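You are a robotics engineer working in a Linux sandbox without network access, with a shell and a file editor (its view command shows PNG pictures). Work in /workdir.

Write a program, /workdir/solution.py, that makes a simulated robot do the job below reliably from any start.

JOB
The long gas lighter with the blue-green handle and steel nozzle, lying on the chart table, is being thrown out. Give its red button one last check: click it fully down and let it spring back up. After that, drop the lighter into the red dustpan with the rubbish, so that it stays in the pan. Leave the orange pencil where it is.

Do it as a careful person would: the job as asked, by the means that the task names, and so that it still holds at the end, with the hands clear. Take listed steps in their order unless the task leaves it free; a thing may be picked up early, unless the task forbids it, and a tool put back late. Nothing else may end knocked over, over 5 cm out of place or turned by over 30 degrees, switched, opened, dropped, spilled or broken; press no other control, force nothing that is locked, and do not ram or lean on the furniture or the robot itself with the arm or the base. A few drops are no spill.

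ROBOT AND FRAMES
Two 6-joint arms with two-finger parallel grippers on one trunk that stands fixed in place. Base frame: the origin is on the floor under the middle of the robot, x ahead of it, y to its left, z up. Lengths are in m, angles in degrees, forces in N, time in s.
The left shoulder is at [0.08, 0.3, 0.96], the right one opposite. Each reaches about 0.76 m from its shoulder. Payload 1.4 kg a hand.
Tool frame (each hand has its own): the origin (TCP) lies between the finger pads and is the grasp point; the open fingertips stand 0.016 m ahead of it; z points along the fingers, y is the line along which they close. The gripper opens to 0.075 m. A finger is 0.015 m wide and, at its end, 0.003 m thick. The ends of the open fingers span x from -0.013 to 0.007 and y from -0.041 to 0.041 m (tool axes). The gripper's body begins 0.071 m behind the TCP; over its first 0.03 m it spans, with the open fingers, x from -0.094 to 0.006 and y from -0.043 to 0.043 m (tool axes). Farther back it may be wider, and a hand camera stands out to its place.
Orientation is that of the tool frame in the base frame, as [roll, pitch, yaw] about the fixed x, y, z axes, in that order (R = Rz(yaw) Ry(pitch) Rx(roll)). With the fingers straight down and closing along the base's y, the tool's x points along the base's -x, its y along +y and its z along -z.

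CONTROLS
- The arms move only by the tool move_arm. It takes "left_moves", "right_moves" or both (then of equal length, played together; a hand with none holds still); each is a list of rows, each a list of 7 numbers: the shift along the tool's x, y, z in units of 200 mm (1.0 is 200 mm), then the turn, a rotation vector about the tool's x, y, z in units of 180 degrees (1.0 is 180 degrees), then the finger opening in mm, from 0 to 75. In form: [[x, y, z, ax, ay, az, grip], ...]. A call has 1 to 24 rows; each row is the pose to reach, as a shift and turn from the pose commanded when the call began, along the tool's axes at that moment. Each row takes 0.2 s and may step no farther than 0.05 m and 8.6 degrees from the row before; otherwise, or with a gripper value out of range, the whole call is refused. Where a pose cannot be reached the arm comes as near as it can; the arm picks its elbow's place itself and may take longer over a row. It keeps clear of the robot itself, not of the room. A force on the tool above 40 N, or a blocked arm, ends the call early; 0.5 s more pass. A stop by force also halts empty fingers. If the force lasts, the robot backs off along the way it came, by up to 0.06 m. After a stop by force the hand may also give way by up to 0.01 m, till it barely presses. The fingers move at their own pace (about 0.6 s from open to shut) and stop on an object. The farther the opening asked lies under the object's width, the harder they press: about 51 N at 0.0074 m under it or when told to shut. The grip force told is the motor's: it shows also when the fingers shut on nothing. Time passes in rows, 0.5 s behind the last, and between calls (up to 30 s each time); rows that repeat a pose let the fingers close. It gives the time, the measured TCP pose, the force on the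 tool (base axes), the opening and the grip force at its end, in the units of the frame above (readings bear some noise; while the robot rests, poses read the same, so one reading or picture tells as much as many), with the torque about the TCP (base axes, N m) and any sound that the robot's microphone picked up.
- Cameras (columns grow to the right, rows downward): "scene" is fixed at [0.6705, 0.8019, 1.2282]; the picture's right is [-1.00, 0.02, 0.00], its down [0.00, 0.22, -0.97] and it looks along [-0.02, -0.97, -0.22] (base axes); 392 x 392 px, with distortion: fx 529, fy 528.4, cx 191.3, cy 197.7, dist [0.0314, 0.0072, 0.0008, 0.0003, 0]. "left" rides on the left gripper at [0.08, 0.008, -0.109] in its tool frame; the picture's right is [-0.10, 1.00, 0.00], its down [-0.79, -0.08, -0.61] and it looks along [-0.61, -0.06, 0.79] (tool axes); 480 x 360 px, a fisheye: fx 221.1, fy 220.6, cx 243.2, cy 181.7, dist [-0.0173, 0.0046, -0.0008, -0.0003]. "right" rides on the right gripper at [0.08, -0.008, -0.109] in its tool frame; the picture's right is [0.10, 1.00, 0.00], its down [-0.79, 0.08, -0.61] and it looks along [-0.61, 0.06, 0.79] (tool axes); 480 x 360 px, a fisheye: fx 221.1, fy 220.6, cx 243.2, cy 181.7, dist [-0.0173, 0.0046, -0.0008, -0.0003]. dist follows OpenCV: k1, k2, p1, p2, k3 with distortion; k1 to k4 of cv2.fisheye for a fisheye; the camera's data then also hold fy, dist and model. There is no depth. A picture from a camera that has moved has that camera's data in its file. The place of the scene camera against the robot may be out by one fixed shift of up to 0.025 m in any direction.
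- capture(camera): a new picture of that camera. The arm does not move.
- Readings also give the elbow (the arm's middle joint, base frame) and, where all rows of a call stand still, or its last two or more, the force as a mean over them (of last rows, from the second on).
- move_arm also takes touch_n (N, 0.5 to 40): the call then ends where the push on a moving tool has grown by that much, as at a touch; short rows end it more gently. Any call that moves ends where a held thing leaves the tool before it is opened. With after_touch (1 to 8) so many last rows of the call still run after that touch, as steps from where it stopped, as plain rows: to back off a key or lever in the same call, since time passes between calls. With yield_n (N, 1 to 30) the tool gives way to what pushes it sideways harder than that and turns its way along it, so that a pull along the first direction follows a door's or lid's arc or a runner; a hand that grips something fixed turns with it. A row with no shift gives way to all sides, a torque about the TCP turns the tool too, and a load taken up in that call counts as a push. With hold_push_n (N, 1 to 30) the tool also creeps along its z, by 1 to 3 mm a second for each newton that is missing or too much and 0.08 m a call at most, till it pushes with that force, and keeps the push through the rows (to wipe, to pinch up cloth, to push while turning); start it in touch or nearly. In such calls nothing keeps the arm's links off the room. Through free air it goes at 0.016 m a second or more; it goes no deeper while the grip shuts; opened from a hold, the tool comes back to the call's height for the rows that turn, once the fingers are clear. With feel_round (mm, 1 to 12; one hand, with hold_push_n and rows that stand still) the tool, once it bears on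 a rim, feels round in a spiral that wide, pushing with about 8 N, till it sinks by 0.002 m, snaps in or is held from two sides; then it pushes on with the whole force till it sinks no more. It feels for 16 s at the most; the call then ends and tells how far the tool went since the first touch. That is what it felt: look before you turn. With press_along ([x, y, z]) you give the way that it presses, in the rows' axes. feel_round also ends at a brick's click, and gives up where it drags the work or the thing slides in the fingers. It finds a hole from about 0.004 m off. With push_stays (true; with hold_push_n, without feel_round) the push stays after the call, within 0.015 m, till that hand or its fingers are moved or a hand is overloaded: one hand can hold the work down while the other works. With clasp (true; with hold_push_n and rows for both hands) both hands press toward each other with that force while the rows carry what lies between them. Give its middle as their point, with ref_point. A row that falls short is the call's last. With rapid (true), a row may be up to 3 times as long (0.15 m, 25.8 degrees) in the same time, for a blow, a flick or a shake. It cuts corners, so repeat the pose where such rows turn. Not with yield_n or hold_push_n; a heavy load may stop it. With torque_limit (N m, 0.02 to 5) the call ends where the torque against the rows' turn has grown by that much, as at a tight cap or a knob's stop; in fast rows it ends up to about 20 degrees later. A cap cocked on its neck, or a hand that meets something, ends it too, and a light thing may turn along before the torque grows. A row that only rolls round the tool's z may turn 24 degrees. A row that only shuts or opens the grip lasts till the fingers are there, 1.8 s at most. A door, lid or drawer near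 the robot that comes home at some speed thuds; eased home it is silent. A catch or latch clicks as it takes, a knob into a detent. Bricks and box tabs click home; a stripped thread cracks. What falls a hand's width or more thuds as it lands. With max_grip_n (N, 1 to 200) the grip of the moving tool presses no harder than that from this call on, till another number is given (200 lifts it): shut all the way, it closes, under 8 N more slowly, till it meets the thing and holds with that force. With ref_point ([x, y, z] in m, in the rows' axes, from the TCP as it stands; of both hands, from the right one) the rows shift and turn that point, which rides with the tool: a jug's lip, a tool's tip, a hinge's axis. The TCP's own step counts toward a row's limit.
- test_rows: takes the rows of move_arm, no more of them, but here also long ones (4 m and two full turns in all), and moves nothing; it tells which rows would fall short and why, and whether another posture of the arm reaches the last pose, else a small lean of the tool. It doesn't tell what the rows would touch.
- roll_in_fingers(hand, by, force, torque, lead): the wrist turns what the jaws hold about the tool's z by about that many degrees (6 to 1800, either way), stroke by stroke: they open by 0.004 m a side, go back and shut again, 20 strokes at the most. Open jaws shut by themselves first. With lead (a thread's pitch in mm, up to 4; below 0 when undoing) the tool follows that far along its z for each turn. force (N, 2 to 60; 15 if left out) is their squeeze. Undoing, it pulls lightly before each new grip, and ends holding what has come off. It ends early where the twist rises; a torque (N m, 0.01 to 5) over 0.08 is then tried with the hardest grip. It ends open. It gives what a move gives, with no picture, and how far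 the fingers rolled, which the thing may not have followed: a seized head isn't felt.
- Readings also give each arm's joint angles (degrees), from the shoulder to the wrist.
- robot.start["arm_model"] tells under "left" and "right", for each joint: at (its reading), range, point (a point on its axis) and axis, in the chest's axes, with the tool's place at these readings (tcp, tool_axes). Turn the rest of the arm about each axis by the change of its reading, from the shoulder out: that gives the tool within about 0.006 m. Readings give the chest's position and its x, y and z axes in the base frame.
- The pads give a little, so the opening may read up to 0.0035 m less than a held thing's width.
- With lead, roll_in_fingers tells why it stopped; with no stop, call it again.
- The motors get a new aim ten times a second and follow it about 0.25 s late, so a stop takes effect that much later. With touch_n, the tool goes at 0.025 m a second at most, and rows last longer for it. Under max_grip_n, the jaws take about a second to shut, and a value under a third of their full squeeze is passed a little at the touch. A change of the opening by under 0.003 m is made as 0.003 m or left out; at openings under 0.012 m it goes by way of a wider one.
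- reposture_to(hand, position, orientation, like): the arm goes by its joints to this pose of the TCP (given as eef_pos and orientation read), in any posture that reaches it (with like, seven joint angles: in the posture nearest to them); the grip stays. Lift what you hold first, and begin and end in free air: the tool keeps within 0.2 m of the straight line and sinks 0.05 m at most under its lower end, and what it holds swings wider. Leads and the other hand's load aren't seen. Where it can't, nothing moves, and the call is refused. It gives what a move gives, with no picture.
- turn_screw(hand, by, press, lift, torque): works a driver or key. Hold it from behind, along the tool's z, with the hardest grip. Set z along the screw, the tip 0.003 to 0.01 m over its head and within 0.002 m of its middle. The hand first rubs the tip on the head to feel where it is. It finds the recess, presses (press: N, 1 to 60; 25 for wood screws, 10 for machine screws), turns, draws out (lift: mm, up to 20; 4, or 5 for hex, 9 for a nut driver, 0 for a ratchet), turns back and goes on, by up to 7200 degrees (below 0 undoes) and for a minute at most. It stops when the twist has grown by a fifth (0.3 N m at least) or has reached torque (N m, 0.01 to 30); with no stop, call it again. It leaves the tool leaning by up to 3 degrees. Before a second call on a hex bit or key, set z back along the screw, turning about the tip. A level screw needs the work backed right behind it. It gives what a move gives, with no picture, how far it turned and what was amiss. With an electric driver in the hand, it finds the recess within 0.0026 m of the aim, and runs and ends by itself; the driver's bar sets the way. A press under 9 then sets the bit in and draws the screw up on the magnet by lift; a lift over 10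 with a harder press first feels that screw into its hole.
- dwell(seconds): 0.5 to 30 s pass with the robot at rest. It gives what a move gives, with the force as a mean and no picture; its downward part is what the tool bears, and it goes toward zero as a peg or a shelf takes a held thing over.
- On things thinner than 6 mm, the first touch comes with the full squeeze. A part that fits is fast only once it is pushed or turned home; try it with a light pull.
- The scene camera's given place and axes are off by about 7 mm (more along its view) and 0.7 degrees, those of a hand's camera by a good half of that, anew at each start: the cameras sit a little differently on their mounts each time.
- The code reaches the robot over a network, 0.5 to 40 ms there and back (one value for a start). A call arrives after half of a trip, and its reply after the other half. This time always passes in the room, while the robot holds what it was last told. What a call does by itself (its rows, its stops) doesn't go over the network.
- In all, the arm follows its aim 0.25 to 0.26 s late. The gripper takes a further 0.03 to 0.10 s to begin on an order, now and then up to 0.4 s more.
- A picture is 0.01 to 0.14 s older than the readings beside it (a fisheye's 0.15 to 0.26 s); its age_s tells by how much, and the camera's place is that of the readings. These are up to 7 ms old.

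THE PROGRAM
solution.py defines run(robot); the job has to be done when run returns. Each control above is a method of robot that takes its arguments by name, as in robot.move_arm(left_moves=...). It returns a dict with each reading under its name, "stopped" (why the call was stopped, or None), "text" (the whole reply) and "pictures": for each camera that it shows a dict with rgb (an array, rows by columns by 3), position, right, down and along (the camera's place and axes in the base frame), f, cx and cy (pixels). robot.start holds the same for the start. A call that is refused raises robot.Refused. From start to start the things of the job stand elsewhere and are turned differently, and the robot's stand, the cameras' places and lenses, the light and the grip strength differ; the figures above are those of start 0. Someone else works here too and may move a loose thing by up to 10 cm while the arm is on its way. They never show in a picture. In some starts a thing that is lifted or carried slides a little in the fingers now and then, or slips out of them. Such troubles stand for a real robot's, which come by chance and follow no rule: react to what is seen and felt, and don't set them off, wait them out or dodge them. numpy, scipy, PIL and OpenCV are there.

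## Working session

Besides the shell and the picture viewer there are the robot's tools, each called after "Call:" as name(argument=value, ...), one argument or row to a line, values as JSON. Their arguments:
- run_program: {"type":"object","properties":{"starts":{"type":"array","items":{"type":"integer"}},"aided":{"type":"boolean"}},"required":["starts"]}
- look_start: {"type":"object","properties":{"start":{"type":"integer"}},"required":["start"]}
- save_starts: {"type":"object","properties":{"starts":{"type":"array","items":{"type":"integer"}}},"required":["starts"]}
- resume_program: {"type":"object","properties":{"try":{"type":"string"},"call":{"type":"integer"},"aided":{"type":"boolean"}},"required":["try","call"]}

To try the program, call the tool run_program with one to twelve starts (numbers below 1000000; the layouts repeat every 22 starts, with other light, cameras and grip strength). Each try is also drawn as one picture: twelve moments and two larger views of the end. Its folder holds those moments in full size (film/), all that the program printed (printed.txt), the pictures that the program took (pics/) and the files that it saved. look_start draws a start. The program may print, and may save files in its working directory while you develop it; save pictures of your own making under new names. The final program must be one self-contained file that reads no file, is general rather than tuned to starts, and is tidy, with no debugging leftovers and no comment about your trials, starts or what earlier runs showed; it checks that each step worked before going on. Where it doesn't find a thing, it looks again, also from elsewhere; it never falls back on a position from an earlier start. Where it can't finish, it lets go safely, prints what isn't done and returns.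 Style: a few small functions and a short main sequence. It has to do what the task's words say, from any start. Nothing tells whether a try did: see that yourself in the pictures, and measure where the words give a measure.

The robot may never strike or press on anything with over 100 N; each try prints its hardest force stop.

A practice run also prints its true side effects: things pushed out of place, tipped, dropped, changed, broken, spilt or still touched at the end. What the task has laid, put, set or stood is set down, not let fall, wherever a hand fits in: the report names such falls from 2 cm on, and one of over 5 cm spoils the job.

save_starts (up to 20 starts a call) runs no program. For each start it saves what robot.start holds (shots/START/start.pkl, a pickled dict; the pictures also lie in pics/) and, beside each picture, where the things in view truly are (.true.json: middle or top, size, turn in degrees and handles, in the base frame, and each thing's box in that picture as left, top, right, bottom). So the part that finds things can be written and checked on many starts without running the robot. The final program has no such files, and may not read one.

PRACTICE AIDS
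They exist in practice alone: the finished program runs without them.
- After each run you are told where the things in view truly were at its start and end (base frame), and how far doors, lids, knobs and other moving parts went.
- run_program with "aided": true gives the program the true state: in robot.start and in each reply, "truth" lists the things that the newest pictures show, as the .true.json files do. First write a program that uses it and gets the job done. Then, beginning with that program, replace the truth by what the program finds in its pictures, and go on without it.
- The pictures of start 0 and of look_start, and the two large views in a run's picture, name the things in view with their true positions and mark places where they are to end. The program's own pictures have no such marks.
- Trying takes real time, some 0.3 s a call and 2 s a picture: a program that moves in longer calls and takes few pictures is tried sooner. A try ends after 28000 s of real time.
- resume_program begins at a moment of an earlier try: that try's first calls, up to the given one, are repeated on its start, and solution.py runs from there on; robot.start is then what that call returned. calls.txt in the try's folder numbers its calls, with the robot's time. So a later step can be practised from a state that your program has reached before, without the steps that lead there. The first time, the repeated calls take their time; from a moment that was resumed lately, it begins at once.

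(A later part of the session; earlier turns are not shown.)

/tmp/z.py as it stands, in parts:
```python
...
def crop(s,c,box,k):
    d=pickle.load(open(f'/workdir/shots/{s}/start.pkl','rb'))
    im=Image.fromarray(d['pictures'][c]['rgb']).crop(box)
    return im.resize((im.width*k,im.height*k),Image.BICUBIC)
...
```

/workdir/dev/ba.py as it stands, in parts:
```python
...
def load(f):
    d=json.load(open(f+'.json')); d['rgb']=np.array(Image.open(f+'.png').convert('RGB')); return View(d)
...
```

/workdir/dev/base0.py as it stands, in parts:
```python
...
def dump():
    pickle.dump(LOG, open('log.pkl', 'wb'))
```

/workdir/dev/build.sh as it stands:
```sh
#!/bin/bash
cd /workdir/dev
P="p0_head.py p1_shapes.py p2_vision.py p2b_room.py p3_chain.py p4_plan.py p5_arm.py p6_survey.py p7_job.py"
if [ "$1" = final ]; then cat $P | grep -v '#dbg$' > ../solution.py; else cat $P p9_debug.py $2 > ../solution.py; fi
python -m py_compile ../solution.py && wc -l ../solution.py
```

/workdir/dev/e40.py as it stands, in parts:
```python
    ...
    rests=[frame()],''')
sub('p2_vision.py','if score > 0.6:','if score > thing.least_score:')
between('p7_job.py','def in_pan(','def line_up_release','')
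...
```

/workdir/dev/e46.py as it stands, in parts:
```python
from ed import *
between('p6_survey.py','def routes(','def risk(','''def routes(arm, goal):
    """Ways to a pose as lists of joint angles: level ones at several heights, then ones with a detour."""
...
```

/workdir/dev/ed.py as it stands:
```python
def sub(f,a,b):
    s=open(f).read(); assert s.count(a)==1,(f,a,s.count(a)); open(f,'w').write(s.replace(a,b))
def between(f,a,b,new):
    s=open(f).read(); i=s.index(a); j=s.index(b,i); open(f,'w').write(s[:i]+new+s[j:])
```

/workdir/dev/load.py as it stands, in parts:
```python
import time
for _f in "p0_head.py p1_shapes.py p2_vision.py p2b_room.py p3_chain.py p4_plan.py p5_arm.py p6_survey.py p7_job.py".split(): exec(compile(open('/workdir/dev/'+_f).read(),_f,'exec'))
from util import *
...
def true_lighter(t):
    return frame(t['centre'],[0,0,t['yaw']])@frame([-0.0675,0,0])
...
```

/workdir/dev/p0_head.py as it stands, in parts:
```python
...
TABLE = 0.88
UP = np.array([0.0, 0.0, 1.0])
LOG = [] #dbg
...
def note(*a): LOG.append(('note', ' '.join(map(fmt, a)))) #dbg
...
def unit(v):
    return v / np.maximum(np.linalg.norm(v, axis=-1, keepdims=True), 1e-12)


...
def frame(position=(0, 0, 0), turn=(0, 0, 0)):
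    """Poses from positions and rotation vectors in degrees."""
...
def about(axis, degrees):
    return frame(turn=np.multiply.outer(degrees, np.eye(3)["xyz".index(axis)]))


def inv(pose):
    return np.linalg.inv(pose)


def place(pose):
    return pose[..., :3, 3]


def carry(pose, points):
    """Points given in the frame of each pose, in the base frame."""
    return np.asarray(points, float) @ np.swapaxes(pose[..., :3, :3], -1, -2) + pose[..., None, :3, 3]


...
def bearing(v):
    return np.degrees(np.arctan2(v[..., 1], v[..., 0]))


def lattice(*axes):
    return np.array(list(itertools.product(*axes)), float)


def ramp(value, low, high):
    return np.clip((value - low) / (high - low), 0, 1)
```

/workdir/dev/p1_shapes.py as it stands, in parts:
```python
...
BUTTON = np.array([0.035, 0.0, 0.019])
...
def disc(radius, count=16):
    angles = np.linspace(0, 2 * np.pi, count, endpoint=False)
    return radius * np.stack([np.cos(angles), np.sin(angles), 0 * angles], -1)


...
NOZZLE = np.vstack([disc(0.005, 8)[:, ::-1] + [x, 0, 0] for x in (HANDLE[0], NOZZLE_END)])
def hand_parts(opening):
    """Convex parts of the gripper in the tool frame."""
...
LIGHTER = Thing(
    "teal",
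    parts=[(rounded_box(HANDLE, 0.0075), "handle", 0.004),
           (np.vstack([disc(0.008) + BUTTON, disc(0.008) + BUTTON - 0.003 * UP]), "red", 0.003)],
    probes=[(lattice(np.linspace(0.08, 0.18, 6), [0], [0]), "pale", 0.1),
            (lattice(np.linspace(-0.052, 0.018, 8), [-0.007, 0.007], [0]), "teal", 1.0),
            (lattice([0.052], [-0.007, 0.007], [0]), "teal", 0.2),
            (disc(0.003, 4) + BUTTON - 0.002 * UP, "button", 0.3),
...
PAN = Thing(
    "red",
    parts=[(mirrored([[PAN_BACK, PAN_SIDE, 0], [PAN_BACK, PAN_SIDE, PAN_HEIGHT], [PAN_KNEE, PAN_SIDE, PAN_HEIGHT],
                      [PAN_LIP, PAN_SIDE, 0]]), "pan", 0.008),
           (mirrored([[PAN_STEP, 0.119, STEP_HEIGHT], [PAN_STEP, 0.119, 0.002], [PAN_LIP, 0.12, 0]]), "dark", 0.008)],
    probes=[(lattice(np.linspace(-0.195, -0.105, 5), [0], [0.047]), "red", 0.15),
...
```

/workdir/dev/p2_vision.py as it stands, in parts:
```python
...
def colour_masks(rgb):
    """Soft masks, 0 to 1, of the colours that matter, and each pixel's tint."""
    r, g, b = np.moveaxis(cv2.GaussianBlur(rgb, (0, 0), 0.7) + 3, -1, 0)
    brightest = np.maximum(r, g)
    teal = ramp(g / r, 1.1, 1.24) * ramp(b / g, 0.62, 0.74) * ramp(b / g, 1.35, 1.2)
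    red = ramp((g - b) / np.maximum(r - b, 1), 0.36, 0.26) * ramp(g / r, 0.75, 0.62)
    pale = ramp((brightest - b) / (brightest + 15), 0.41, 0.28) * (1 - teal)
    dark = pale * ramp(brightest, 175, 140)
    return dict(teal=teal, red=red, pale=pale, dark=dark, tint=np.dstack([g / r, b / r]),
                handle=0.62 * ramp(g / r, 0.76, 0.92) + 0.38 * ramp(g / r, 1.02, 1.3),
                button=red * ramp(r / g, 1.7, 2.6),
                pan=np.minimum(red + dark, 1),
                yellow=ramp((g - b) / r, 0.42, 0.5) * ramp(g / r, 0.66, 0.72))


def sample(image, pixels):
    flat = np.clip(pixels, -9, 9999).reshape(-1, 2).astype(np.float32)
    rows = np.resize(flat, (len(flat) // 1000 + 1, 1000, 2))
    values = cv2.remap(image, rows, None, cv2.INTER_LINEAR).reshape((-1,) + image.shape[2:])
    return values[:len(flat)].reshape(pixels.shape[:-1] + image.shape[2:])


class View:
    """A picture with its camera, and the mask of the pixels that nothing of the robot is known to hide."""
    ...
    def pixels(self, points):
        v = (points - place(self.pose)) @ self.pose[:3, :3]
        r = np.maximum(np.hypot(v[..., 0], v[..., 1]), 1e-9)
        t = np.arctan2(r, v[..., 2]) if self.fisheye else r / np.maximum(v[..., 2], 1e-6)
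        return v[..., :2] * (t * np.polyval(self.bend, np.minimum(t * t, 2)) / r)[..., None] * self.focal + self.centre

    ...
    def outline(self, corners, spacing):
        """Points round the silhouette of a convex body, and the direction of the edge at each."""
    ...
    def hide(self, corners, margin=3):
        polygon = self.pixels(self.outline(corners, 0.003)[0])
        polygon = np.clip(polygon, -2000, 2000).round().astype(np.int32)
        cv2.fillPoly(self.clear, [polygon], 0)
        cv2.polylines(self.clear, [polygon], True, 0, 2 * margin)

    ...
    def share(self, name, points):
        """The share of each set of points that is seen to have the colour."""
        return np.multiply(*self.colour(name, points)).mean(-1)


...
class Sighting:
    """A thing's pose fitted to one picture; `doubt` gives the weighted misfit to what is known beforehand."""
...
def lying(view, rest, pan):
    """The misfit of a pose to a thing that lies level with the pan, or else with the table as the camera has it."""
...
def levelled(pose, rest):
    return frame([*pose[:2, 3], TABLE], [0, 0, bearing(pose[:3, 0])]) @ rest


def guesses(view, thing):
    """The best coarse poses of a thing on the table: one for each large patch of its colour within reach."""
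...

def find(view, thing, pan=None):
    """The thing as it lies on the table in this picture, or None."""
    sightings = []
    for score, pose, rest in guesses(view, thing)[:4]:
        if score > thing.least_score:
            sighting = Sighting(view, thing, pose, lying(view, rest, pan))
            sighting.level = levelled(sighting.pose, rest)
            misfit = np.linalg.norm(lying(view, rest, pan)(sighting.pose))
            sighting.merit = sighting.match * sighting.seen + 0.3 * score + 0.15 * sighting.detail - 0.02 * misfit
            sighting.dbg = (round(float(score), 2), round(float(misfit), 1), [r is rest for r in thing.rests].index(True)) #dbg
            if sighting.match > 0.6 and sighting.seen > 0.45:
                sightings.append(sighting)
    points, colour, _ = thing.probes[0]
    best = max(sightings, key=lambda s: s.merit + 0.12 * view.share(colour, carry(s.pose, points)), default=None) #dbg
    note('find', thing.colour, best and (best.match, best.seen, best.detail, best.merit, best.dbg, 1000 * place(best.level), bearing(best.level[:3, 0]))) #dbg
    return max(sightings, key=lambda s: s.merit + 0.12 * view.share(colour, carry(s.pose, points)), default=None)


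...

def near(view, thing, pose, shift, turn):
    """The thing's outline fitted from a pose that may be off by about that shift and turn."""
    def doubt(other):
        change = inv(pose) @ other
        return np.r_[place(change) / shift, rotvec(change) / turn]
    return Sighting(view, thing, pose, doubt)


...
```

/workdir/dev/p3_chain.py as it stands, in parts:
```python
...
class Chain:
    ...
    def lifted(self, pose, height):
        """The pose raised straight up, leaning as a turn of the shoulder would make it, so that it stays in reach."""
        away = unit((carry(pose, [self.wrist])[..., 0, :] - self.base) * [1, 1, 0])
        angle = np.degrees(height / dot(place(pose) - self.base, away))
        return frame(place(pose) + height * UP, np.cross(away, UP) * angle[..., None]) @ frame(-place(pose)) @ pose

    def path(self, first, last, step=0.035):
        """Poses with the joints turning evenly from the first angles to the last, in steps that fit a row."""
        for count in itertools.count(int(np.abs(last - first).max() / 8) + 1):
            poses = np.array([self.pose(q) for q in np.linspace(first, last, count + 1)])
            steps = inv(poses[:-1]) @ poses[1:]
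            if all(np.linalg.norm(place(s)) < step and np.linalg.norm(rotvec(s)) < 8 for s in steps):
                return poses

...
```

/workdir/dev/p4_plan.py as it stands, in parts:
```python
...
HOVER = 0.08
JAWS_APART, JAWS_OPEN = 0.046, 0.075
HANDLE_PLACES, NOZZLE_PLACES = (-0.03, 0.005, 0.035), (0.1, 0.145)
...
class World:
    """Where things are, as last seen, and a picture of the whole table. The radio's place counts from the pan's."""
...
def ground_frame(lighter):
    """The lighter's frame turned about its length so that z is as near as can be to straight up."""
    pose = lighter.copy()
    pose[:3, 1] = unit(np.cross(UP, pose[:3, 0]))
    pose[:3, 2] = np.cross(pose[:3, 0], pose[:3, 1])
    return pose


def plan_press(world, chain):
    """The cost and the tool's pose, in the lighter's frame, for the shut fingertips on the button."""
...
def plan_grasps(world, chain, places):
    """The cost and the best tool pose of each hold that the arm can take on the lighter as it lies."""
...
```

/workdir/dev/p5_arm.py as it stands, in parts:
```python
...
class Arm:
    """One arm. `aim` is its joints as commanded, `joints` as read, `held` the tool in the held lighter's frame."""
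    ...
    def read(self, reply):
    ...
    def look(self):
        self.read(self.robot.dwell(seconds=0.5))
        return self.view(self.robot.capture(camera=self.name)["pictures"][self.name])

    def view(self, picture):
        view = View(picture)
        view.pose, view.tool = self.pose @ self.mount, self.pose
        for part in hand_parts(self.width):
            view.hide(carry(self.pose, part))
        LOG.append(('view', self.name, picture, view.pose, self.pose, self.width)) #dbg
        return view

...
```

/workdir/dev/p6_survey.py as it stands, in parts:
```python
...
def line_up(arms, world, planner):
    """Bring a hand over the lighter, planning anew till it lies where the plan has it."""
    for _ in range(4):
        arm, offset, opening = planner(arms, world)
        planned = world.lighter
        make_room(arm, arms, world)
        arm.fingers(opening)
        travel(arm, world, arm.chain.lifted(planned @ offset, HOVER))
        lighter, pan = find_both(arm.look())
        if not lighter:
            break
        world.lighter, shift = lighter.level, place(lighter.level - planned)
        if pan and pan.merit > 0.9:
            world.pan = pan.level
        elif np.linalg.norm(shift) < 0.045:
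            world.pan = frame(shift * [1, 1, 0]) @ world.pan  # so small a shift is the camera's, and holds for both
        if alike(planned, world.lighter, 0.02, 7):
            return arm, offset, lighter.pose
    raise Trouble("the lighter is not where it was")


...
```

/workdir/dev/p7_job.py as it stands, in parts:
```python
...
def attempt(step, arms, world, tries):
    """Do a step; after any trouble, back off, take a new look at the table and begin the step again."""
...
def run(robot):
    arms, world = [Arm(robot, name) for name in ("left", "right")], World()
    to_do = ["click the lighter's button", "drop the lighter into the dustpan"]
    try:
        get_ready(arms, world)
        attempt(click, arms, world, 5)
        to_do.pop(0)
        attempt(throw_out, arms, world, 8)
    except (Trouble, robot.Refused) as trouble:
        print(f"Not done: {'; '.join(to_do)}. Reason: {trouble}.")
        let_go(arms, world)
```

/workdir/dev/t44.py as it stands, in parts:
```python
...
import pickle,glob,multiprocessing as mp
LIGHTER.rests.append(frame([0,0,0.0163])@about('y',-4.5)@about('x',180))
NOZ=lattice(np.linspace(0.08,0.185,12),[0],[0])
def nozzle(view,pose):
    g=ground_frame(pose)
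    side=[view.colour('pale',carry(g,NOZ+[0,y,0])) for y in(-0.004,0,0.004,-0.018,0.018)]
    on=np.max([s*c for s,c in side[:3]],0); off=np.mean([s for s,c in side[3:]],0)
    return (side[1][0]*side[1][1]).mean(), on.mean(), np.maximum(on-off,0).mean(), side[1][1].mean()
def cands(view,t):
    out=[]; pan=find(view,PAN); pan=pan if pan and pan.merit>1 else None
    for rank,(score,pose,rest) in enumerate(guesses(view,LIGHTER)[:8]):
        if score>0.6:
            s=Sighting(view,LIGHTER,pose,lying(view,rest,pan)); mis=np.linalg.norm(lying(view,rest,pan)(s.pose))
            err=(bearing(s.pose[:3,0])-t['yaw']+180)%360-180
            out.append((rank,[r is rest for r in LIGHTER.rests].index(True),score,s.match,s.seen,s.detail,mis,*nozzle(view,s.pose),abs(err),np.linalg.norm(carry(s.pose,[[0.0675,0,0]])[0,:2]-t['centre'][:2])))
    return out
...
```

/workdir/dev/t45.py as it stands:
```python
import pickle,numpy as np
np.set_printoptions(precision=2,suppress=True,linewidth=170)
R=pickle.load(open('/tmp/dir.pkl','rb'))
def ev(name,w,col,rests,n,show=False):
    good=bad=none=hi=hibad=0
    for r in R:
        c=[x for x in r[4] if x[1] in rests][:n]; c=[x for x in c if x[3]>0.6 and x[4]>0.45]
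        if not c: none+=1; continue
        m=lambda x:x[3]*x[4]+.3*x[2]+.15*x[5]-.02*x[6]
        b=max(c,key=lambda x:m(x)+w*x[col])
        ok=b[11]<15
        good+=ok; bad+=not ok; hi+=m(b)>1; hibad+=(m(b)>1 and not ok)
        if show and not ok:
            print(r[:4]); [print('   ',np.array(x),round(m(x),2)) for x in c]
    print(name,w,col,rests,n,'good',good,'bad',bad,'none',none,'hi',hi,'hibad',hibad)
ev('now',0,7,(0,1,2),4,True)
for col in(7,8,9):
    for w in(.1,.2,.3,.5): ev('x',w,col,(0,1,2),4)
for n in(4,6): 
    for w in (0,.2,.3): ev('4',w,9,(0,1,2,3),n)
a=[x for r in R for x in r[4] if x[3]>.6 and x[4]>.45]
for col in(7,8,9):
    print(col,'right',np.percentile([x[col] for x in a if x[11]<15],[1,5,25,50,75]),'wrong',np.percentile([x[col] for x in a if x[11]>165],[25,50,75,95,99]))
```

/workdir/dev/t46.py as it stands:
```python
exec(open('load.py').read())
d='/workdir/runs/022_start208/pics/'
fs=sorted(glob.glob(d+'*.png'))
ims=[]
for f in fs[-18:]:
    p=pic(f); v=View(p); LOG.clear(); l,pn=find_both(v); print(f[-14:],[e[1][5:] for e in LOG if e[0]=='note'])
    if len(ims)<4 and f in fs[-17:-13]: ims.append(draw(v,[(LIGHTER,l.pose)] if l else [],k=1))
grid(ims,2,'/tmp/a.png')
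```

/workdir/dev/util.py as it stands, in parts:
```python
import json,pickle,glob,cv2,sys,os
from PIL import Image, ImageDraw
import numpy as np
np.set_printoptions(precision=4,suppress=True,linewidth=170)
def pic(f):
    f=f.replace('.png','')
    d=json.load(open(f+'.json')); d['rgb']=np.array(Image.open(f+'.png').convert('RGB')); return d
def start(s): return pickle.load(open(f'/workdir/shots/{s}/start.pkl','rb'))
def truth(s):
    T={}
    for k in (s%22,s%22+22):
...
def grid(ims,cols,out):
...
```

View /tmp/a.png

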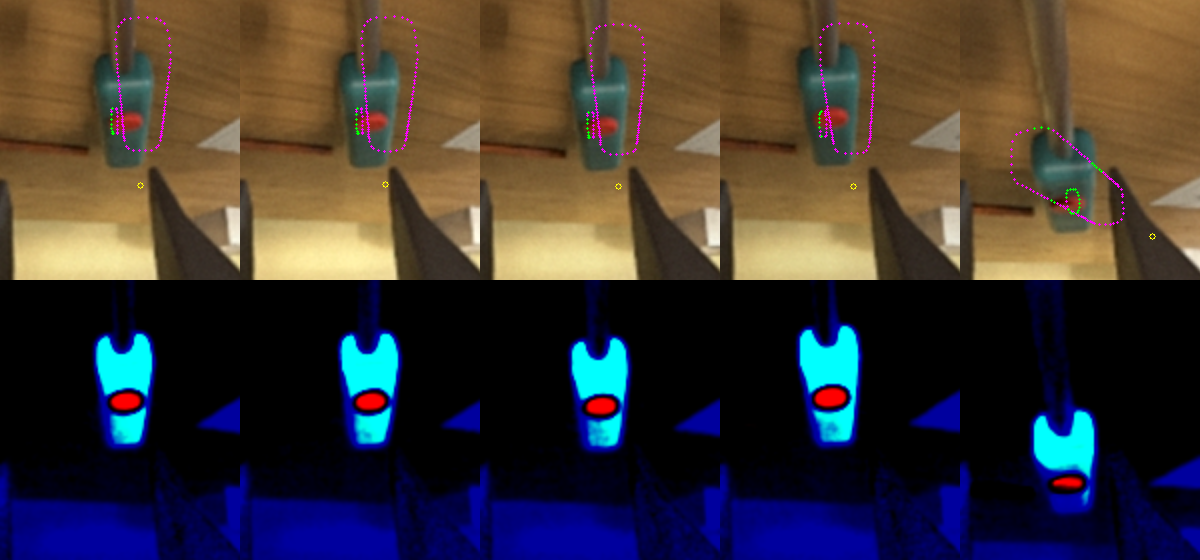

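```bash
cd /workdir/dev; python - <<'E'
from util import *
d='/workdir/runs/022_start208/pics/'
grid([Image.open(d+f'{n:03d}_left.png').crop((110,0,370,260)) for n in (63,78,84,160,166,171)]+[Image.open(f'/workdir/runs/022_start208/film/{n}.png').resize((260,260)) for n in('05_76s','11_218s')],4,'/tmp/a.png')
for n in (78,84,166,171):
    j=json.load(open(d+f'{n:03d}_left.json')); print(n,j['position'],j['along'])
E
grep -h "CARRY plan" ../runs/0{09,1,2}*/notes.txt | awk '{for(i=1;i<=NF;i++) if($i=="x" && $(i+1)>70) print}' | cut -c1-150 | head -20; grep -l "CARRY plan.* x 1[0-9][0-9]\.\|CARRY plan.* x 9[0-9]\." ../runs/*/notes.txt
```

```text
78 [0.5621, 0.2868, 0.956] [0.8909, 0.4069, -0.2021]
84 [0.5611, 0.287, 0.9726] [0.8964, 0.4054, -0.1793]
166 [0.509, 0.253, 0.9438] [0.8917, 0.3927, -0.2251]
171 [0.5088, 0.2528, 0.9786] [0.8761, 0.384, -0.2916]
CARRY plan right False 9.40 8.41 spot/pitch/roll/rise (0.80 0.00 10.00 7.00) tilts 18.00 20.51 x 102.16 roll 0.00
CARRY plan right False 0.91 0 spot/pitch/roll/rise (0.80 0.00 10.00 5.00) tilts 18.55 20.99 x 102.27 roll -0.00
CARRY plan left False 26.84 13.25 spot/pitch/roll/rise (4.00 -30.00 -80.00 36.00) tilts 36.00 65.45 x 149.11 roll 0.00
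CARRY plan left False 15.88 0 spot/pitch/roll/rise (6.40 -30.00 -80.00 31.00) tilts 36.04 65.43 x 148.43 roll -0.00
../runs/014_start12/notes.txt
../runs/021_start162/notes.txt
```

View /tmp/a.png

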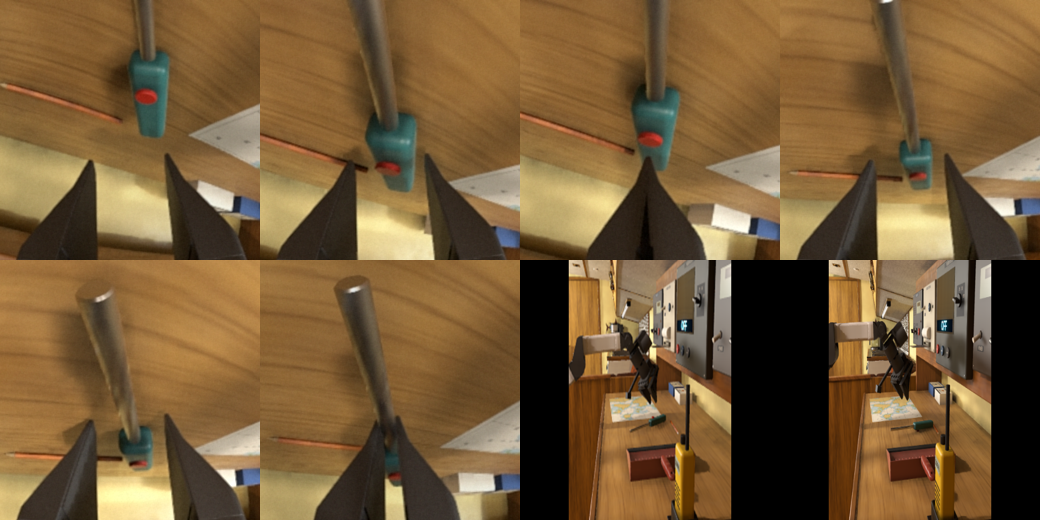

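```bash
cd /workdir/dev; cat > t48.py <<'E'
exec(open('load.py').read())
import types,pickle,multiprocessing as mp
d=start(0); ARM=Arm(types.SimpleNamespace(start=d),'left'); P0=d['pictures']['left']
FLIP=frame([0,0,0.0163])@about('y',-4.5)@about('x',180)
def render(cam,L,rng):
    v=View(P0); v.pose=cam
    im=np.zeros((360,480,3),np.uint8)+np.array([150,105,50],np.uint8)
    c=carry(inv(L),[place(cam)])[0]
    parts=[(0,LIGHTER.parts[0][0],(45,90,80)),(1 if c[0]>0.06 else -1,NOZZLE,(115,105,90) if rng.random()<.6 else (125,100,65)),(2 if c[2]>0.014 else -2,np.vstack([disc(0.008)+BUTTON,disc(0.008)+BUTTON-0.007*UP]),(190,45,30))]
    for _,pts,col in sorted(parts,key=lambda p:p[0]):
        poly=np.clip(v.pixels(v.outline(carry(L,pts),0.002)[0]),-1500,1500)
        cv2.fillPoly(im,[np.round(poly*16).astype(np.int32)],col,cv2.LINE_8,4)
    im=cv2.GaussianBlur(im,(0,0),0.8); im[np.asarray(P0['rgb']).max(-1)<4]=0
    return im
def case(k):
    rng=np.random.default_rng(k)
    while True:
        w=World(); kind=rng.choice(4,p=[.7,.1,.1,.1]); rest=(LIGHTER.rests+[FLIP])[kind]
        w.lighter=frame([rng.uniform(.36,.78),rng.uniform(-.1,.6),TABLE],[0,0,rng.uniform(0,360)])@rest
        if kind==0 and rng.random()<.3:
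            c,o=plan_press(w,ARM.chain)
            if c>12: continue
            tool,op,x=w.lighter@o,0,9
        else:
            G=list(plan_grasps(w,ARM.chain,HANDLE_PLACES+NOZZLE_PLACES))
            if not G: continue
            p=np.exp(-np.array([g[0] for g in G])/4); g=G[rng.choice(len(G),p=p/p.sum())][1]
            tool,op,x=ground_frame(w.lighter)@g,JAWS_APART,g[0,3]
        break
    off=frame([*rng.normal(0,.01,2),0])@ARM.chain.lifted(tool,HOVER)
    true=off@frame(rng.normal(0,.004,3),rng.normal(0,2,3))
    return dict(k=k,kind=kind,x=x,op=op,tool=off,L=w.lighter,seen=off@inv(true)@w.lighter,rgb=render(true@ARM.mount,w.lighter,rng))
def viewof(c):
    v=View(dict(P0,rgb=c['rgb'])); v.pose,v.tool=c['tool']@ARM.mount,c['tool']
    for part in hand_parts(c['op']): v.hide(carry(c['tool'],part))
    return v
def test(c):
    LOG.clear(); v=viewof(c); s=find(v,LIGHTER)
    cam=carry(inv(ground_frame(c['L'])),[place(v.pose)])[0]
    info=(c['k'],int(c['kind']),round(c['x'],3),round(bearing(cam)),round(np.degrees(np.arcsin(unit(cam)[2]))))
    if not s: return 'none',info
    e=inv(c['seen'])@s.pose
    if np.linalg.norm(place(e))>.015 or e[0,0]<.99: return 'wrong',info+(round(s.merit,2),)
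    return ('ok' if e[2,2]>.9 or c['kind']==3 else 'rest'),info+(round(s.merit,2),)
if __name__=='__main__':
    with mp.Pool(2) as P:
        if not os.path.exists('/tmp/syn.pkl'): pickle.dump(P.map(case,range(500)),open('/tmp/syn.pkl','wb'))
        t=time.time(); R=P.map(test,pickle.load(open('/tmp/syn.pkl','rb')))
    import collections; print(collections.Counter(r[0] for r in R),round(time.time()-t),'s')
    for kind in range(4): print(kind,collections.Counter(r[0] for r in R if r[1][1]==kind))
    for r in [r for r in R if r[0]!='ok'][:int(sys.argv[1])]: print(r[0],*r[1])
E
time python t48.py 45
```

```text
Counter({'ok': 477, 'wrong': 14, 'none': 5, 'rest': 4}) 57 s
0 Counter({'ok': 336, 'none': 3})
1 Counter({'ok': 49, 'wrong': 1, 'rest': 1, 'none': 1})
2 Counter({'ok': 48, 'rest': 3})
3 Counter({'ok': 44, 'wrong': 13, 'none': 1})
wrong 4 3 0.001 179 41 0.96
rest 5 2 0.007 114 64 0.77
wrong 10 3 0.004 169 60 1.12
wrong 13 3 0.002 180 47 1.0
wrong 79 3 -0.032 -174 44 1.06
wrong 91 3 0.005 8 62 0.97
wrong 119 3 0.001 168 44 0.95
wrong 153 3 -0.033 -176 40 1.09
wrong 198 1 -0.026 4 47 0.98
wrong 205 3 0.003 170 55 1.1
none 211 0 0.142 -61 85
rest 271 1 -0.031 150 46 0.82
wrong 293 3 0.006 -3 56 0.9
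none 301 0 0.031 177 48
rest 320 2 0.006 -120 63 0.88
rest 330 2 -0.031 167 54 0.91
wrong 333 3 0.003 -71 61 0.89
wrong 336 3 0.001 177 40 0.99
none 345 0 0.096 178 65
none 353 1 0.096 -158 77
wrong 373 3 0.003 159 53 1.03
none 439 3 0.039 -8 30
wrong 496 3 0.032 176 58 0.75
real	1m3.600s
user	2m3.748s
sys	0m1.227s
```

```bash
cd /workdir/dev; python - <<'E'
from ed import *
sub('t48.py',"rng.uniform(.36,.78)","rng.uniform(.36 if k<500 else .62,.78)")
sub('t48.py',"HANDLE_PLACES+NOZZLE_PLACES))","(HANDLE_PLACES if k<500 or k%2 else ())+NOZZLE_PLACES))")
sub('t48.py',"range(500)","range(200,700)")
E
rm /tmp/syn.pkl; python t48.py 100 | grep -v "^wrong [0-9]* 3 "
python - <<'E'
s=open('/workdir/dev/t44.py').read()
s=s.replace("LIGHTER.rests.append(frame([0,0,0.0163])@about('y',-4.5)@about('x',180))\n","")
a=s.index('def nozzle'); b=s.index('def cands')
s=s[:a]+'''def nozzle(view,pose):
    g=ground_frame(pose)
    px=[view.pixels(carry(g,NOZ+[0,y,0])) for y in(0,-0.016,0.016)]
    on,l,r=[sample(view.rgb,p) for p in px]; c=sample(view.clear,px[0])
    con=np.minimum(*[np.linalg.norm(on-o,axis=-1)/(np.linalg.norm(o,axis=-1)+20) for o in(l,r)])
    con2=np.linalg.norm(on-(l+r)/2,axis=-1)/(np.linalg.norm(l+r,axis=-1)/2+20)
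    return view.share('pale',carry(g,NOZ)), np.mean(c*ramp(con,0.04,0.16)), np.mean(c*ramp(con2,0.04,0.16)), c.mean()
'''+s[b:]
open('/workdir/dev/t44.py','w').write(s)
E
python t44.py; python t45.py | tail -21 | grep -v "^4"
```

```text
Counter({'ok': 476, 'none': 11, 'wrong': 10, 'rest': 3}) 57 s
0 Counter({'ok': 352, 'none': 8, 'wrong': 3})
1 Counter({'ok': 43, 'rest': 1, 'none': 1})
2 Counter({'ok': 46, 'rest': 2})
3 Counter({'ok': 35, 'wrong': 7, 'none': 2})
none 211 0 0.142 -61 85
rest 271 1 -0.031 150 46 0.82
none 301 0 0.031 177 48
rest 320 2 0.006 -120 63 0.88
rest 330 2 -0.031 167 54 0.91
none 345 0 0.096 178 65
none 353 1 0.096 -158 77
none 439 3 0.039 -8 30
none 501 3 0.148 -6 26
none 537 0 0.149 0 21
none 580 0 0.148 1 27
none 591 0 0.104 2 24
wrong 605 0 0.104 0 25 0.94
none 628 0 0.149 0 20
wrong 647 0 0.031 164 53 0.65
wrong 658 0 0.147 -1 26 0.84
none 694 0 0.149 2 21
351
x 0.1 7 (0, 1, 2) 4 good 319 bad 6 none 26 hi 315 hibad 5
x 0.2 7 (0, 1, 2) 4 good 317 bad 8 none 26 hi 314 hibad 5
x 0.3 7 (0, 1, 2) 4 good 317 bad 8 none 26 hi 314 hibad 5
x 0.5 7 (0, 1, 2) 4 good 317 bad 8 none 26 hi 314 hibad 5
x 0.1 8 (0, 1, 2) 4 good 319 bad 6 none 26 hi 314 hibad 5
x 0.2 8 (0, 1, 2) 4 good 319 bad 6 none 26 hi 314 hibad 5
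x 0.3 8 (0, 1, 2) 4 good 319 bad 6 none 26 hi 314 hibad 5
x 0.5 8 (0, 1, 2) 4 good 319 bad 6 none 26 hi 314 hibad 5
x 0.1 9 (0, 1, 2) 4 good 319 bad 6 none 26 hi 315 hibad 5
x 0.2 9 (0, 1, 2) 4 good 319 bad 6 none 26 hi 314 hibad 5
x 0.3 9 (0, 1, 2) 4 good 319 bad 6 none 26 hi 314 hibad 5
x 0.5 9 (0, 1, 2) 4 good 318 bad 7 none 26 hi 314 hibad 6
7 right [0.   0.   0.06 0.45 0.99] wrong [0.   0.   0.   0.08 0.71]
8 right [0.   0.   0.45 0.89 1.  ] wrong [0.   0.05 0.16 0.43 0.63]
9 right [0.   0.   0.47 0.95 1.  ] wrong [0.01 0.08 0.2  0.55 0.75]
```

```bash
cd /workdir/dev; python - <<'E'
from ed import *
between('p2_vision.py','def find(view','def near(','''def prominence(view, thing, pose):
    """How well the part that sticks out differs in colour from both its sides; this tells the thing's ends apart."""
    line, aside = carry(pose, thing.probes[0][0]), thing.span / 2 * np.cross(UP, pose[:3, 0])
    on, *sides = (sample(view.rgb, view.pixels(line + shift * aside)) for shift in (0, -1, 1))
    contrast = np.linalg.norm(sides - on, axis=-1) / (np.linalg.norm(sides, axis=-1) + 20)
    return np.mean(ramp(contrast.min(0), 0.04, 0.16) * sample(view.clear, view.pixels(line)))


def find(view, thing, pan=None, expected=None):
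    """The thing as it lies on the table in this picture, or None. An expected pose is tried along with the guesses."""
    starts, sightings = guesses(view, thing)[:4], []
    if expected is not None:
        starts.append((1, expected, inv(levelled(expected, frame())) @ expected))
    for score, pose, rest in starts:
        if score > thing.least_score:
            sighting = Sighting(view, thing, pose, lying(view, rest, pan))
            sighting.level = levelled(sighting.pose, rest)
            misfit = np.linalg.norm(lying(view, rest, pan)(sighting.pose))
            sighting.merit = sighting.match * sighting.seen + 0.3 * score + 0.15 * sighting.detail - 0.02 * misfit
            sighting.dbg = (round(float(score), 2), round(float(misfit), 1), round(float(rest[2, 1])), round(float(prominence(view, thing, sighting.pose)), 1)) #dbg
            if sighting.match > 0.6 and sighting.seen > 0.45:
                sightings.append(sighting)
    best = max(sightings, key=lambda s: s.merit + 0.2 * prominence(view, thing, s.pose), default=None) #dbg
    note('find', thing.colour, best and (best.match, best.seen, best.detail, best.merit, best.dbg, 1000 * place(best.level), bearing(best.level[:3, 0]))) #dbg
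    return max(sightings, key=lambda s: s.merit + 0.2 * prominence(view, thing, s.pose), default=None)


def find_both(view, expected=None):
    pan = find(view, PAN)
    return find(view, LIGHTER, pan if pan and pan.merit > 1 else None, expected), pan


''')
sub('p6_survey.py','find_both(arm.look())','find_both(arm.look(), planned)')
sub('t48.py',"s=find(v,LIGHTER)","s=find(v,LIGHTER,None,levelled(c['L'],LIGHTER.rests[c['kind']%3]) if os.environ.get('HINT') else None)")
sub('t48.py',"def viewof","exec(os.environ.get('X',''))\ndef viewof")
E
python t48.py 100; HINT=1 python t48.py 100
```

```text
Counter({'ok': 480, 'none': 11, 'wrong': 6, 'rest': 3}) 57 s
0 Counter({'ok': 352, 'none': 8, 'wrong': 3})
1 Counter({'ok': 43, 'rest': 1, 'none': 1})
2 Counter({'ok': 46, 'rest': 2})
3 Counter({'ok': 39, 'wrong': 3, 'none': 2})
none 211 0 0.142 -61 85
rest 271 1 -0.031 150 46 0.82
wrong 293 3 0.006 -3 56 0.9
none 301 0 0.031 177 48
rest 320 2 0.006 -120 63 0.88
rest 330 2 -0.031 167 54 0.91
wrong 333 3 0.003 -71 61 0.89
none 345 0 0.096 178 65
none 353 1 0.096 -158 77
none 439 3 0.039 -8 30
wrong 496 3 0.032 176 58 0.75
none 501 3 0.148 -6 26
none 537 0 0.149 0 21
none 580 0 0.148 1 27
none 591 0 0.104 2 24
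wrong 605 0 0.104 0 25 0.94
none 628 0 0.149 0 20
wrong 647 0 0.031 164 53 0.65
wrong 658 0 0.147 -1 26 0.84
none 694 0 0.149 2 21
Counter({'ok': 494, 'none': 4, 'wrong': 1, 'rest': 1}) 68 s
0 Counter({'ok': 361, 'none': 2})
1 Counter({'ok': 45})
2 Counter({'ok': 47, 'rest': 1})
3 Counter({'ok': 41, 'none': 2, 'wrong': 1})
none 211 0 0.142 -61 85
wrong 293 3 0.006 -3 56 0.9
rest 320 2 0.006 -120 63 0.88
none 439 3 0.039 -8 30
none 501 3 0.148 -6 26
none 537 0 0.149 0 21
```

```bash
cd /workdir/dev; cat > /tmp/xa.py <<'E'
_cm=colour_masks
def colour_masks(rgb):
    m=_cm(rgb); m['body']=np.minimum(m['teal']+m['red'],1); return m
p=LIGHTER.probes
p[1]=(p[1][0],'body',1.0); p[2]=(p[2][0],'body',0.2)
E
cat > /tmp/xb.py <<'E'
p=LIGHTER.probes
p[5]=(lattice([-0.085,0.085],[0],[-0.012,0.015]),'teal',-0.4)
p[1]=(lattice(np.linspace(-0.052, 0.018, 8), [-0.009, 0.009], [0]),'teal',1.0)
E
cat > /tmp/xc.py <<'E'
p=LIGHTER.probes
p[1]=(lattice(np.linspace(-0.052, 0.018, 8), [-0.008, 0.008], [0.006]),'teal',1.0)
E
for x in a b c; do echo == $x; X="$(cat /tmp/x$x.py)" python t48.py 100 | sed -n '1p;6,$p' | tr '\n' ';'; echo; done
```

```text
== a
Counter({'ok': 490, 'none': 4, 'rest': 3, 'wrong': 3}) 61 s;none 211 0 0.142 -61 85;rest 271 1 -0.031 150 46 0.82;wrong 293 3 0.006 -3 56 0.9;rest 320 2 0.006 -120 63 0.88;rest 330 2 -0.031 167 54 0.91;wrong 333 3 0.003 -71 61 0.89;none 353 1 0.096 -158 77;none 439 3 0.039 -8 30;wrong 496 3 0.032 176 58 0.75;none 501 3 0.148 -6 26;
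== b
Counter({'ok': 481, 'wrong': 8, 'none': 7, 'rest': 4}) 61 s;none 211 0 0.142 -61 85;rest 271 1 -0.031 150 46 0.82;rest 286 2 -0.031 179 53 0.99;none 301 0 0.031 177 48;wrong 317 3 -0.027 1 57 0.85;rest 320 2 0.006 -120 63 0.88;wrong 321 3 0.147 1 29 0.98;rest 330 2 -0.031 167 54 0.91;wrong 333 3 0.003 -71 61 0.89;none 345 0 0.096 178 65;none 353 1 0.096 -158 77;none 439 3 0.039 -8 30;none 501 3 0.148 -6 26;wrong 514 0 0.149 0 21 0.99;wrong 547 0 0.149 1 22 0.93;wrong 548 0 0.104 -2 25 0.98;none 636 3 0.147 -1 29;wrong 647 0 0.031 164 53 0.64;wrong 694 0 0.149 2 21 1.0;
== c
Counter({'ok': 477, 'none': 11, 'wrong': 10, 'rest': 2}) 62 s;none 211 0 0.142 -61 85;wrong 218 3 0.009 -9 38 0.92;none 238 0 0.149 -4 22;rest 271 1 -0.031 150 46 0.83;wrong 293 3 0.006 -3 56 0.89;wrong 314 3 0.039 -3 32 0.94;wrong 316 3 -0.028 0 58 0.92;rest 320 2 0.006 -120 63 0.88;wrong 333 3 0.003 -71 61 0.89;wrong 336 3 0.001 177 40 0.82;none 345 0 0.096 178 65;none 353 1 0.096 -158 77;wrong 375 3 0.037 0 41 1.05;none 439 3 0.039 -8 30;none 501 3 0.148 -6 26;none 537 0 0.149 0 21;none 547 0 0.149 1 22;none 548 0 0.104 -2 25;none 591 0 0.104 2 24;wrong 623 3 0.149 -1 23 1.04;wrong 647 0 0.031 164 53 0.88;wrong 673 3 -0.034 167 34 0.96;none 694 0 0.149 2 21;
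```

```bash
cd /workdir/dev; cat > t49.py <<'E'
exec(open('load.py').read())
import pickle,multiprocessing as mp,collections
exec(os.environ.get('X',''))
def one(path):
    L=pickle.load(open(path,'rb')); out=[]; mounts={}; w={}
    for e in L:
        if e[0]=='view': mounts[e[1]]=inv(e[4])@e[3]
    for i,e in enumerate(L):
        if e[0]=='read': w={h:e[2][h+'_gripper_width'] for h in('left','right')}
        if e[0]=='view' and not any(0.005<x<0.036 for x in w.values()) and e[4][2,3]>0.95:
            t=next((x for f in L[i:] if f[0]=='read' for x in f[2].get('truth',[]) if x['name'].startswith('long')),None)
            if t is None: continue
            view=View(e[2]); view.pose=e[4]@mounts[e[1]]
            for part in hand_parts(e[5]): view.hide(carry(e[4],part))
            s,_=find_both(view); LOG.clear()
            ok=s and abs((bearing(s.pose[:3,0])-t['yaw']+180)%360-180)<20
            out.append((path.split('/')[-2],i,'none' if not s else ('good' if ok else 'bad')+('+' if s.merit>1 else '-'),s and round(s.merit,2)))
    return out
def scene(s):
    t=truth(s)['long gas lighter']; l,_=find_both(View(start(s)['pictures']['scene']))
    return 'none' if not l else 'good' if np.linalg.norm(place(l.level)-place(true_lighter(t)))<.08 else 'bad'
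if __name__=='__main__':
    with mp.Pool(2) as P:
        R=sum(P.map(one,sorted(glob.glob('/workdir/runs/01[389]*/log.pkl')+glob.glob('/workdir/runs/02[01]*/log.pkl')),1),[])
        print(collections.Counter(r[2] for r in R),[r for r in R if 'bad' in r[2]],np.mean([r[3] for r in R if 'good' in r[2]]))
        print(collections.Counter(P.map(scene,[int(p.split('/')[-1]) for p in glob.glob('/workdir/shots/*') if p.split('/')[-1].isdigit()])))
E
python t49.py
python - <<'E'
from ed import *
sub('p2_vision.py','''                button=red * ramp(r / g, 1.7, 2.6),
''','''                closed_teal=cv2.morphologyEx(teal, cv2.MORPH_CLOSE, np.ones((17, 17))),
                button=red * ramp(r / g, 1.7, 2.6),
''')
sub('p1_shapes.py','''[-0.007, 0.007], [0]), "teal", 1.0),''','''[-0.007, 0.007], [0]), "closed_teal", 1.0),''')
sub('p1_shapes.py','''[-0.007, 0.007], [0]), "teal", 0.2),''','''[-0.007, 0.007], [0]), "closed_teal", 0.2),''')
E
python t49.py; python t48.py 100 | sed -n '1p;6,$p' | tr '\n' ';'; echo; python t46.py | cut -c1-200 | sed 's/.red[^]]*\][^]]*teal/teal/' | head -14
```

```text
Counter({'good+': 314, 'none': 26, 'good-': 10, 'bad-': 1}) [('018_start118', 375, 'bad-', np.float64(0.77))] 1.4140432098765434
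Counter({'good': 35, 'none': 5})
Counter({'good+': 314, 'none': 26, 'good-': 10, 'bad-': 1}) [('018_start118', 375, 'bad-', np.float64(0.77))] 1.4307716049382717
Counter({'good': 35, 'none': 5})
Counter({'ok': 488, 'none': 7, 'rest': 3, 'wrong': 2}) 57 s;none 211 0 0.142 -61 85;rest 271 1 -0.031 150 46 0.82;none 301 0 0.031 177 48;rest 320 2 0.006 -120 63 0.88;rest 330 2 -0.031 167 54 0.91;wrong 333 3 0.003 -71 61 0.89;none 345 0 0.096 178 65;none 353 1 0.096 -158 77;none 439 3 0.039 -8 30;wrong 496 3 0.032 176 58 0.75;none 501 3 0.148 -6 26;none 647 0 0.031 164 53;
s/091_left.png [teal (0.93 1.00 1.00 1.49 (1.37 0.10 0 0.90) [719.2 334.2 892. ] -151.78)']
s/096_left.png ['red None', 'teal (0.97 1.00 1.00 1.44 (1.11 0.80 0 0.80) [720.8 348.8 892. ] -151.40)']
s/101_left.png [teal (0.92 1.00 1.00 1.48 (1.38 0.20 0 1.00) [719.8 333.7 892. ] -152.05)']
s/106_left.png ['red None', 'teal (0.97 1.00 1.00 1.42 (1.04 0.80 0 0.80) [721.5 349.4 892. ] -151.32)']
s/111_left.png [teal (0.93 1.00 1.00 1.48 (1.35 0.20 0 1.00) [720.9 333.7 892. ] -151.83)']
s/116_left.png ['red None', 'teal (0.97 1.00 1.00 1.42 (1.05 0.80 0 0.80) [720.4 348.8 892. ] -151.34)']
s/121_left.png [teal (0.94 1.00 1.00 1.49 (1.36 0.10 0 1.00) [721.1 334.4 892. ] -151.94)']
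s/126_left.png ['red None', 'teal (0.97 1.00 1.00 1.43 (1.08 0.70 0 0.80) [721.3 349.5 892. ] -151.52)']
s/130_left.png [teal (0.91 1.00 1.00 1.45 (1.31 0.20 0 1.00) [719.8 334.3 892. ] -151.86)']
s/135_left.png ['red None', 'teal (0.97 1.00 1.00 1.38 (0.92 0.80 0 0.80) [720.7 348.8 892. ] -151.32)']
s/139_left.png [teal (0.93 1.00 1.00 1.48 (1.36 0.10 0 1.00) [720.8 334.3 892. ] -151.71)']
s/144_left.png ['red None', 'teal (0.97 1.00 1.00 1.43 (1.10 0.80 0 0.80) [719.9 348.3 892. ] -151.45)']
s/148_left.png [teal (0.92 1.00 1.00 1.46 (1.31 0.10 0 1.00) [725.3 341.2 892. ] -151.69)']
s/153_left.png ['red None', 'teal (0.97 1.00 1.00 1.49 (1.30 0.90 0 0.80) [719.3 344.9 892. ] -151.80)']
```

```bash
cd /workdir/dev; python - <<'E'
from ed import *
sub('p7_job.py','attempt(throw_out, arms, world, 8)','attempt(throw_out, arms, world, 12)')
E
./build.sh; cat brief.sh
```

```text
1300 ../solution.py
#!/bin/bash
for d in $(ls -d ../runs/$1*); do echo "== $(basename $d)"; grep -E "${2:-TROUBLE|plan|ON BUTTON|STOPPED|Traceback|Error}" $d/notes.txt | sed 's/spot\/pitch\/roll\/rise //' | cut -c1-130; done
```

Call:
run_program(
  starts=[208,159,201],
  aided=true,
)

```text
start 208: the program ran to its end; ended at 105 s after 88 calls; force stops 0; side effects: none; picture: runs/023_start208/film.png
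truly, at the start (base frame, m): lighter button middle [0.602, 0.284, 0.909], slid to -0.0 (shut 0.0, open 0.003); long gas lighter middle [0.575, 0.267, 0.892], turned -148.0 degrees; dustpan middle [0.644, -0.04, 0.912], turned 90.0 degrees; pilot book door latch middle [0.405, -0.158, 0.84], turned to 0.0 degrees (shut 0.0, open 90.0); portable radio middle [0.65, -0.3, 1.015], turned -90.0 degrees; top navigation drawer middle [0.581, 0.11, 0.724], slid to 0.0 (shut 0.0, open 0.336); pilot book door middle [0.421, -0.239, 0.476], turned to 0.0 degrees (shut 0.0, open 105.0); harbour chart middle [0.6, 0.64, 0.88], its own corners [[0.439, 0.842, 0.88], [0.461, 0.422, 0.88], [0.761, 0.438, 0.881], [0.739, 0.858, 0.88]], 100% lying open; top chart drawer middle [0.578, 0.63, 0.743], slid to 0.0 (shut 0.0, open 0.336)
truly, at the end (base frame, m): lighter button middle [0.658, 0.025, 0.913], slid to -0.0 (shut 0.0, open 0.003); long gas lighter middle [0.634, 0.047, 0.896], turned 138.0 degrees; dustpan middle [0.644, -0.04, 0.912], turned 90.0 degrees; pilot book door latch middle [0.405, -0.158, 0.84], turned to 0.0 degrees (shut 0.0, open 90.0); portable radio middle [0.65, -0.3, 1.015], turned -90.0 degrees
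truly, parts that move: lighter button slides from 0 (shut) to 3 (open) mm: -0 at the start, -0 to 3 on the way, -0 at the end; pilot book door latch turns from 0 (shut) to 90 (open) degrees: 0 at the start, 0 to 0 on the way, 0 at the end; top navigation drawer slides from 0 (shut) to 336 (open) mm: 0 at the start, 0 to 0 on the way, 0 at the end; pilot book door turns from 0 (shut) to 105 (open) degrees: 0 at the start, 0 to 0 on the way, 0 at the end; top chart drawer slides from 0 (shut) to 336 (open) mm: 0 at the start, 0 to 0 on the way, 0 at the end; plotter power button slides from 0 (shut) to 3 (open) mm: -0 at the start, -0 to -0 on the way, -0 at the end; plotter mark button slides from 0 (shut) to 3 (open) mm: -0 at the start, -0 to -0 on the way, -0 at the end; print button slides from 0 (shut) to 3 (open) mm: -0 at the start, -0 to -0 on the way, -0 at the end
cpu 8

start 159: the program ran to its end; ended at 379 s after 234 calls; force stops 0; side effects: dustpan was pushed out of place; picture: runs/023_start159/film.png
truly, at the start (base frame, m): lighter button middle [0.361, 0.616, 0.909], slid to -0.0 (shut 0.0, open 0.003); long gas lighter middle [0.343, 0.589, 0.892], turned -123.0 degrees; dustpan middle [0.576, 0.488, 0.912], turned 62.0 degrees; top navigation drawer middle [0.404, 0.488, 0.724], slid to 0.0 (shut 0.0, open 0.336); harbour chart middle [0.042, 0.877, 0.88], its own corners [[-0.214, 0.906, 0.88], [0.098, 0.625, 0.88], [0.299, 0.848, 0.881], [-0.013, 1.129, 0.88]], 100% lying open; chart pencil middle [0.446, 0.771, 0.884], turned -45.0 degrees; plotter power button middle [0.462, 0.73, 1.15], slid to -0.0 (shut 0.0, open 0.003); plotter mark button middle [0.515, 0.677, 1.15], slid to -0.0 (shut 0.0, open 0.003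); top chart drawer middle [0.034, 0.854, 0.743], slid to 0.0 (shut 0.0, open 0.336)
truly, at the end (base frame, m): lighter button middle [0.643, 0.486, 0.898], slid to -0.0 (shut 0.0, open 0.003); long gas lighter middle [0.638, 0.522, 0.898], turned 125.0 degrees; dustpan middle [0.639, 0.424, 0.912], turned 95.0 degrees; plotter clear button middle [0.568, 0.624, 1.15], slid to -0.0 (shut 0.0, open 0.003); plotter mark button middle [0.515, 0.677, 1.15], slid to -0.0 (shut 0.0, open 0.003); pilot book door latch middle [0.469, 0.175, 0.84], turned to 0.0 degrees (shut 0.0, open 90.0); anchor watch knob middle [0.641, 0.545, 1.28], turned to 0.0 degrees (shut 0.0, open 150.0); top navigation drawer middle [0.404, 0.488, 0.724], slid to 0.0 (shut 0.0, open 0.336)
truly, parts that move: lighter button slides from 0 (shut) to 3 (open) mm: -0 at the start, -0 to 3 on the way, -0 at the end; top navigation drawer slides from 0 (shut) to 336 (open) mm: 0 at the start, 0 to 0 on the way, 0 at the end; plotter power button slides from 0 (shut) to 3 (open) mm: -0 at the start, -0 to -0 on the way, -0 at the end; plotter mark button slides from 0 (shut) to 3 (open) mm: -0 at the start, -0 to -0 on the way, -0 at the end; top chart drawer slides from 0 (shut) to 336 (open) mm: 0 at the start, 0 to 0 on the way, 0 at the end; plotter clear button slides from 0 (shut) to 3 (open) mm: -0 at the start, -0 to -0 on the way, -0 at the end; anchor watch knob turns from 0 (shut) to 150 (open) degrees: 0 at the start, 0 to 0 on the way, 0 at the end; print button slides from 0 (shut) to 3 (open) mm: -0 at the start, -0 to -0 on the way, -0 at the end
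cpu 121

start 201: the program ran to its end; ended at 132 s after 104 calls; force stops 0; side effects: none; picture: runs/023_start201/film.png
truly, at the start (base frame, m): lighter button middle [0.598, -0.224, 0.909], slid to -0.0 (shut 0.0, open 0.003); long gas lighter middle [0.611, -0.253, 0.892], turned -66.0 degrees; dustpan middle [0.566, -0.569, 0.912], turned -135.0 degrees; pilot book door latch middle [0.21, -0.434, 0.84], turned to 0.0 degrees (shut 0.0, open 90.0); top navigation drawer middle [0.524, -0.368, 0.724], slid to 0.0 (shut 0.0, open 0.336); third navigation drawer middle [0.524, -0.368, 0.543], slid to 0.0 (shut 0.0, open 0.336)
truly, at the end (base frame, m): long gas lighter middle [0.513, -0.625, 0.896], turned -88.0 degrees; dustpan middle [0.565, -0.569, 0.912], turned -135.0 degrees; pilot book door latch middle [0.21, -0.434, 0.84], turned to 0.0 degrees (shut 0.0, open 90.0); portable radio middle [0.283, -0.707, 1.015], turned -135.0 degrees; echo sounder switch middle [0.46, -0.721, 1.199], turned to -24.0 degrees (shut -24.0, open 24.0); plotter clear button middle [0.66, -0.532, 1.15], slid to -0.0 (shut 0.0, open 0.003); anchor watch knob middle [0.58, -0.606, 1.28], turned to 0.0 degrees (shut 0.0, open 150.0); plotter mark button middle [0.713, -0.479, 1.15], slid to -0.0 (shut 0.0, open 0.003); shoal depth knob middle [0.384, -0.802, 1.195], turned to 0.0 degrees (shut 0.0, open 150.0)
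truly, parts that move: lighter button slides from 0 (shut) to 3 (open) mm: -0 at the start, -0 to 3 on the way, -0 at the end; pilot book door latch turns from 0 (shut) to 90 (open) degrees: 0 at the start, 0 to 0 on the way, 0 at the end; top navigation drawer slides from 0 (shut) to 336 (open) mm: 0 at the start, 0 to 0 on the way, 0 at the end; third navigation drawer slides from 0 (shut) to 336 (open) mm: 0 at the start, 0 to 0 on the way, 0 at the end; plotter clear button slides from 0 (shut) to 3 (open) mm: -0 at the start, -0 to -0 on the way, -0 at the end; plotter mark button slides from 0 (shut) to 3 (open) mm: -0 at the start, -0 to -0 on the way, -0 at the end; plotter power button slides from 0 (shut) to 3 (open) mm: -0 at the start, -0 to -0 on the way, -0 at the end; anchor watch knob turns from 0 (shut) to 150 (open) degrees: 0 at the start, 0 to 0 on the way, 0 at the end
cpu 12
```

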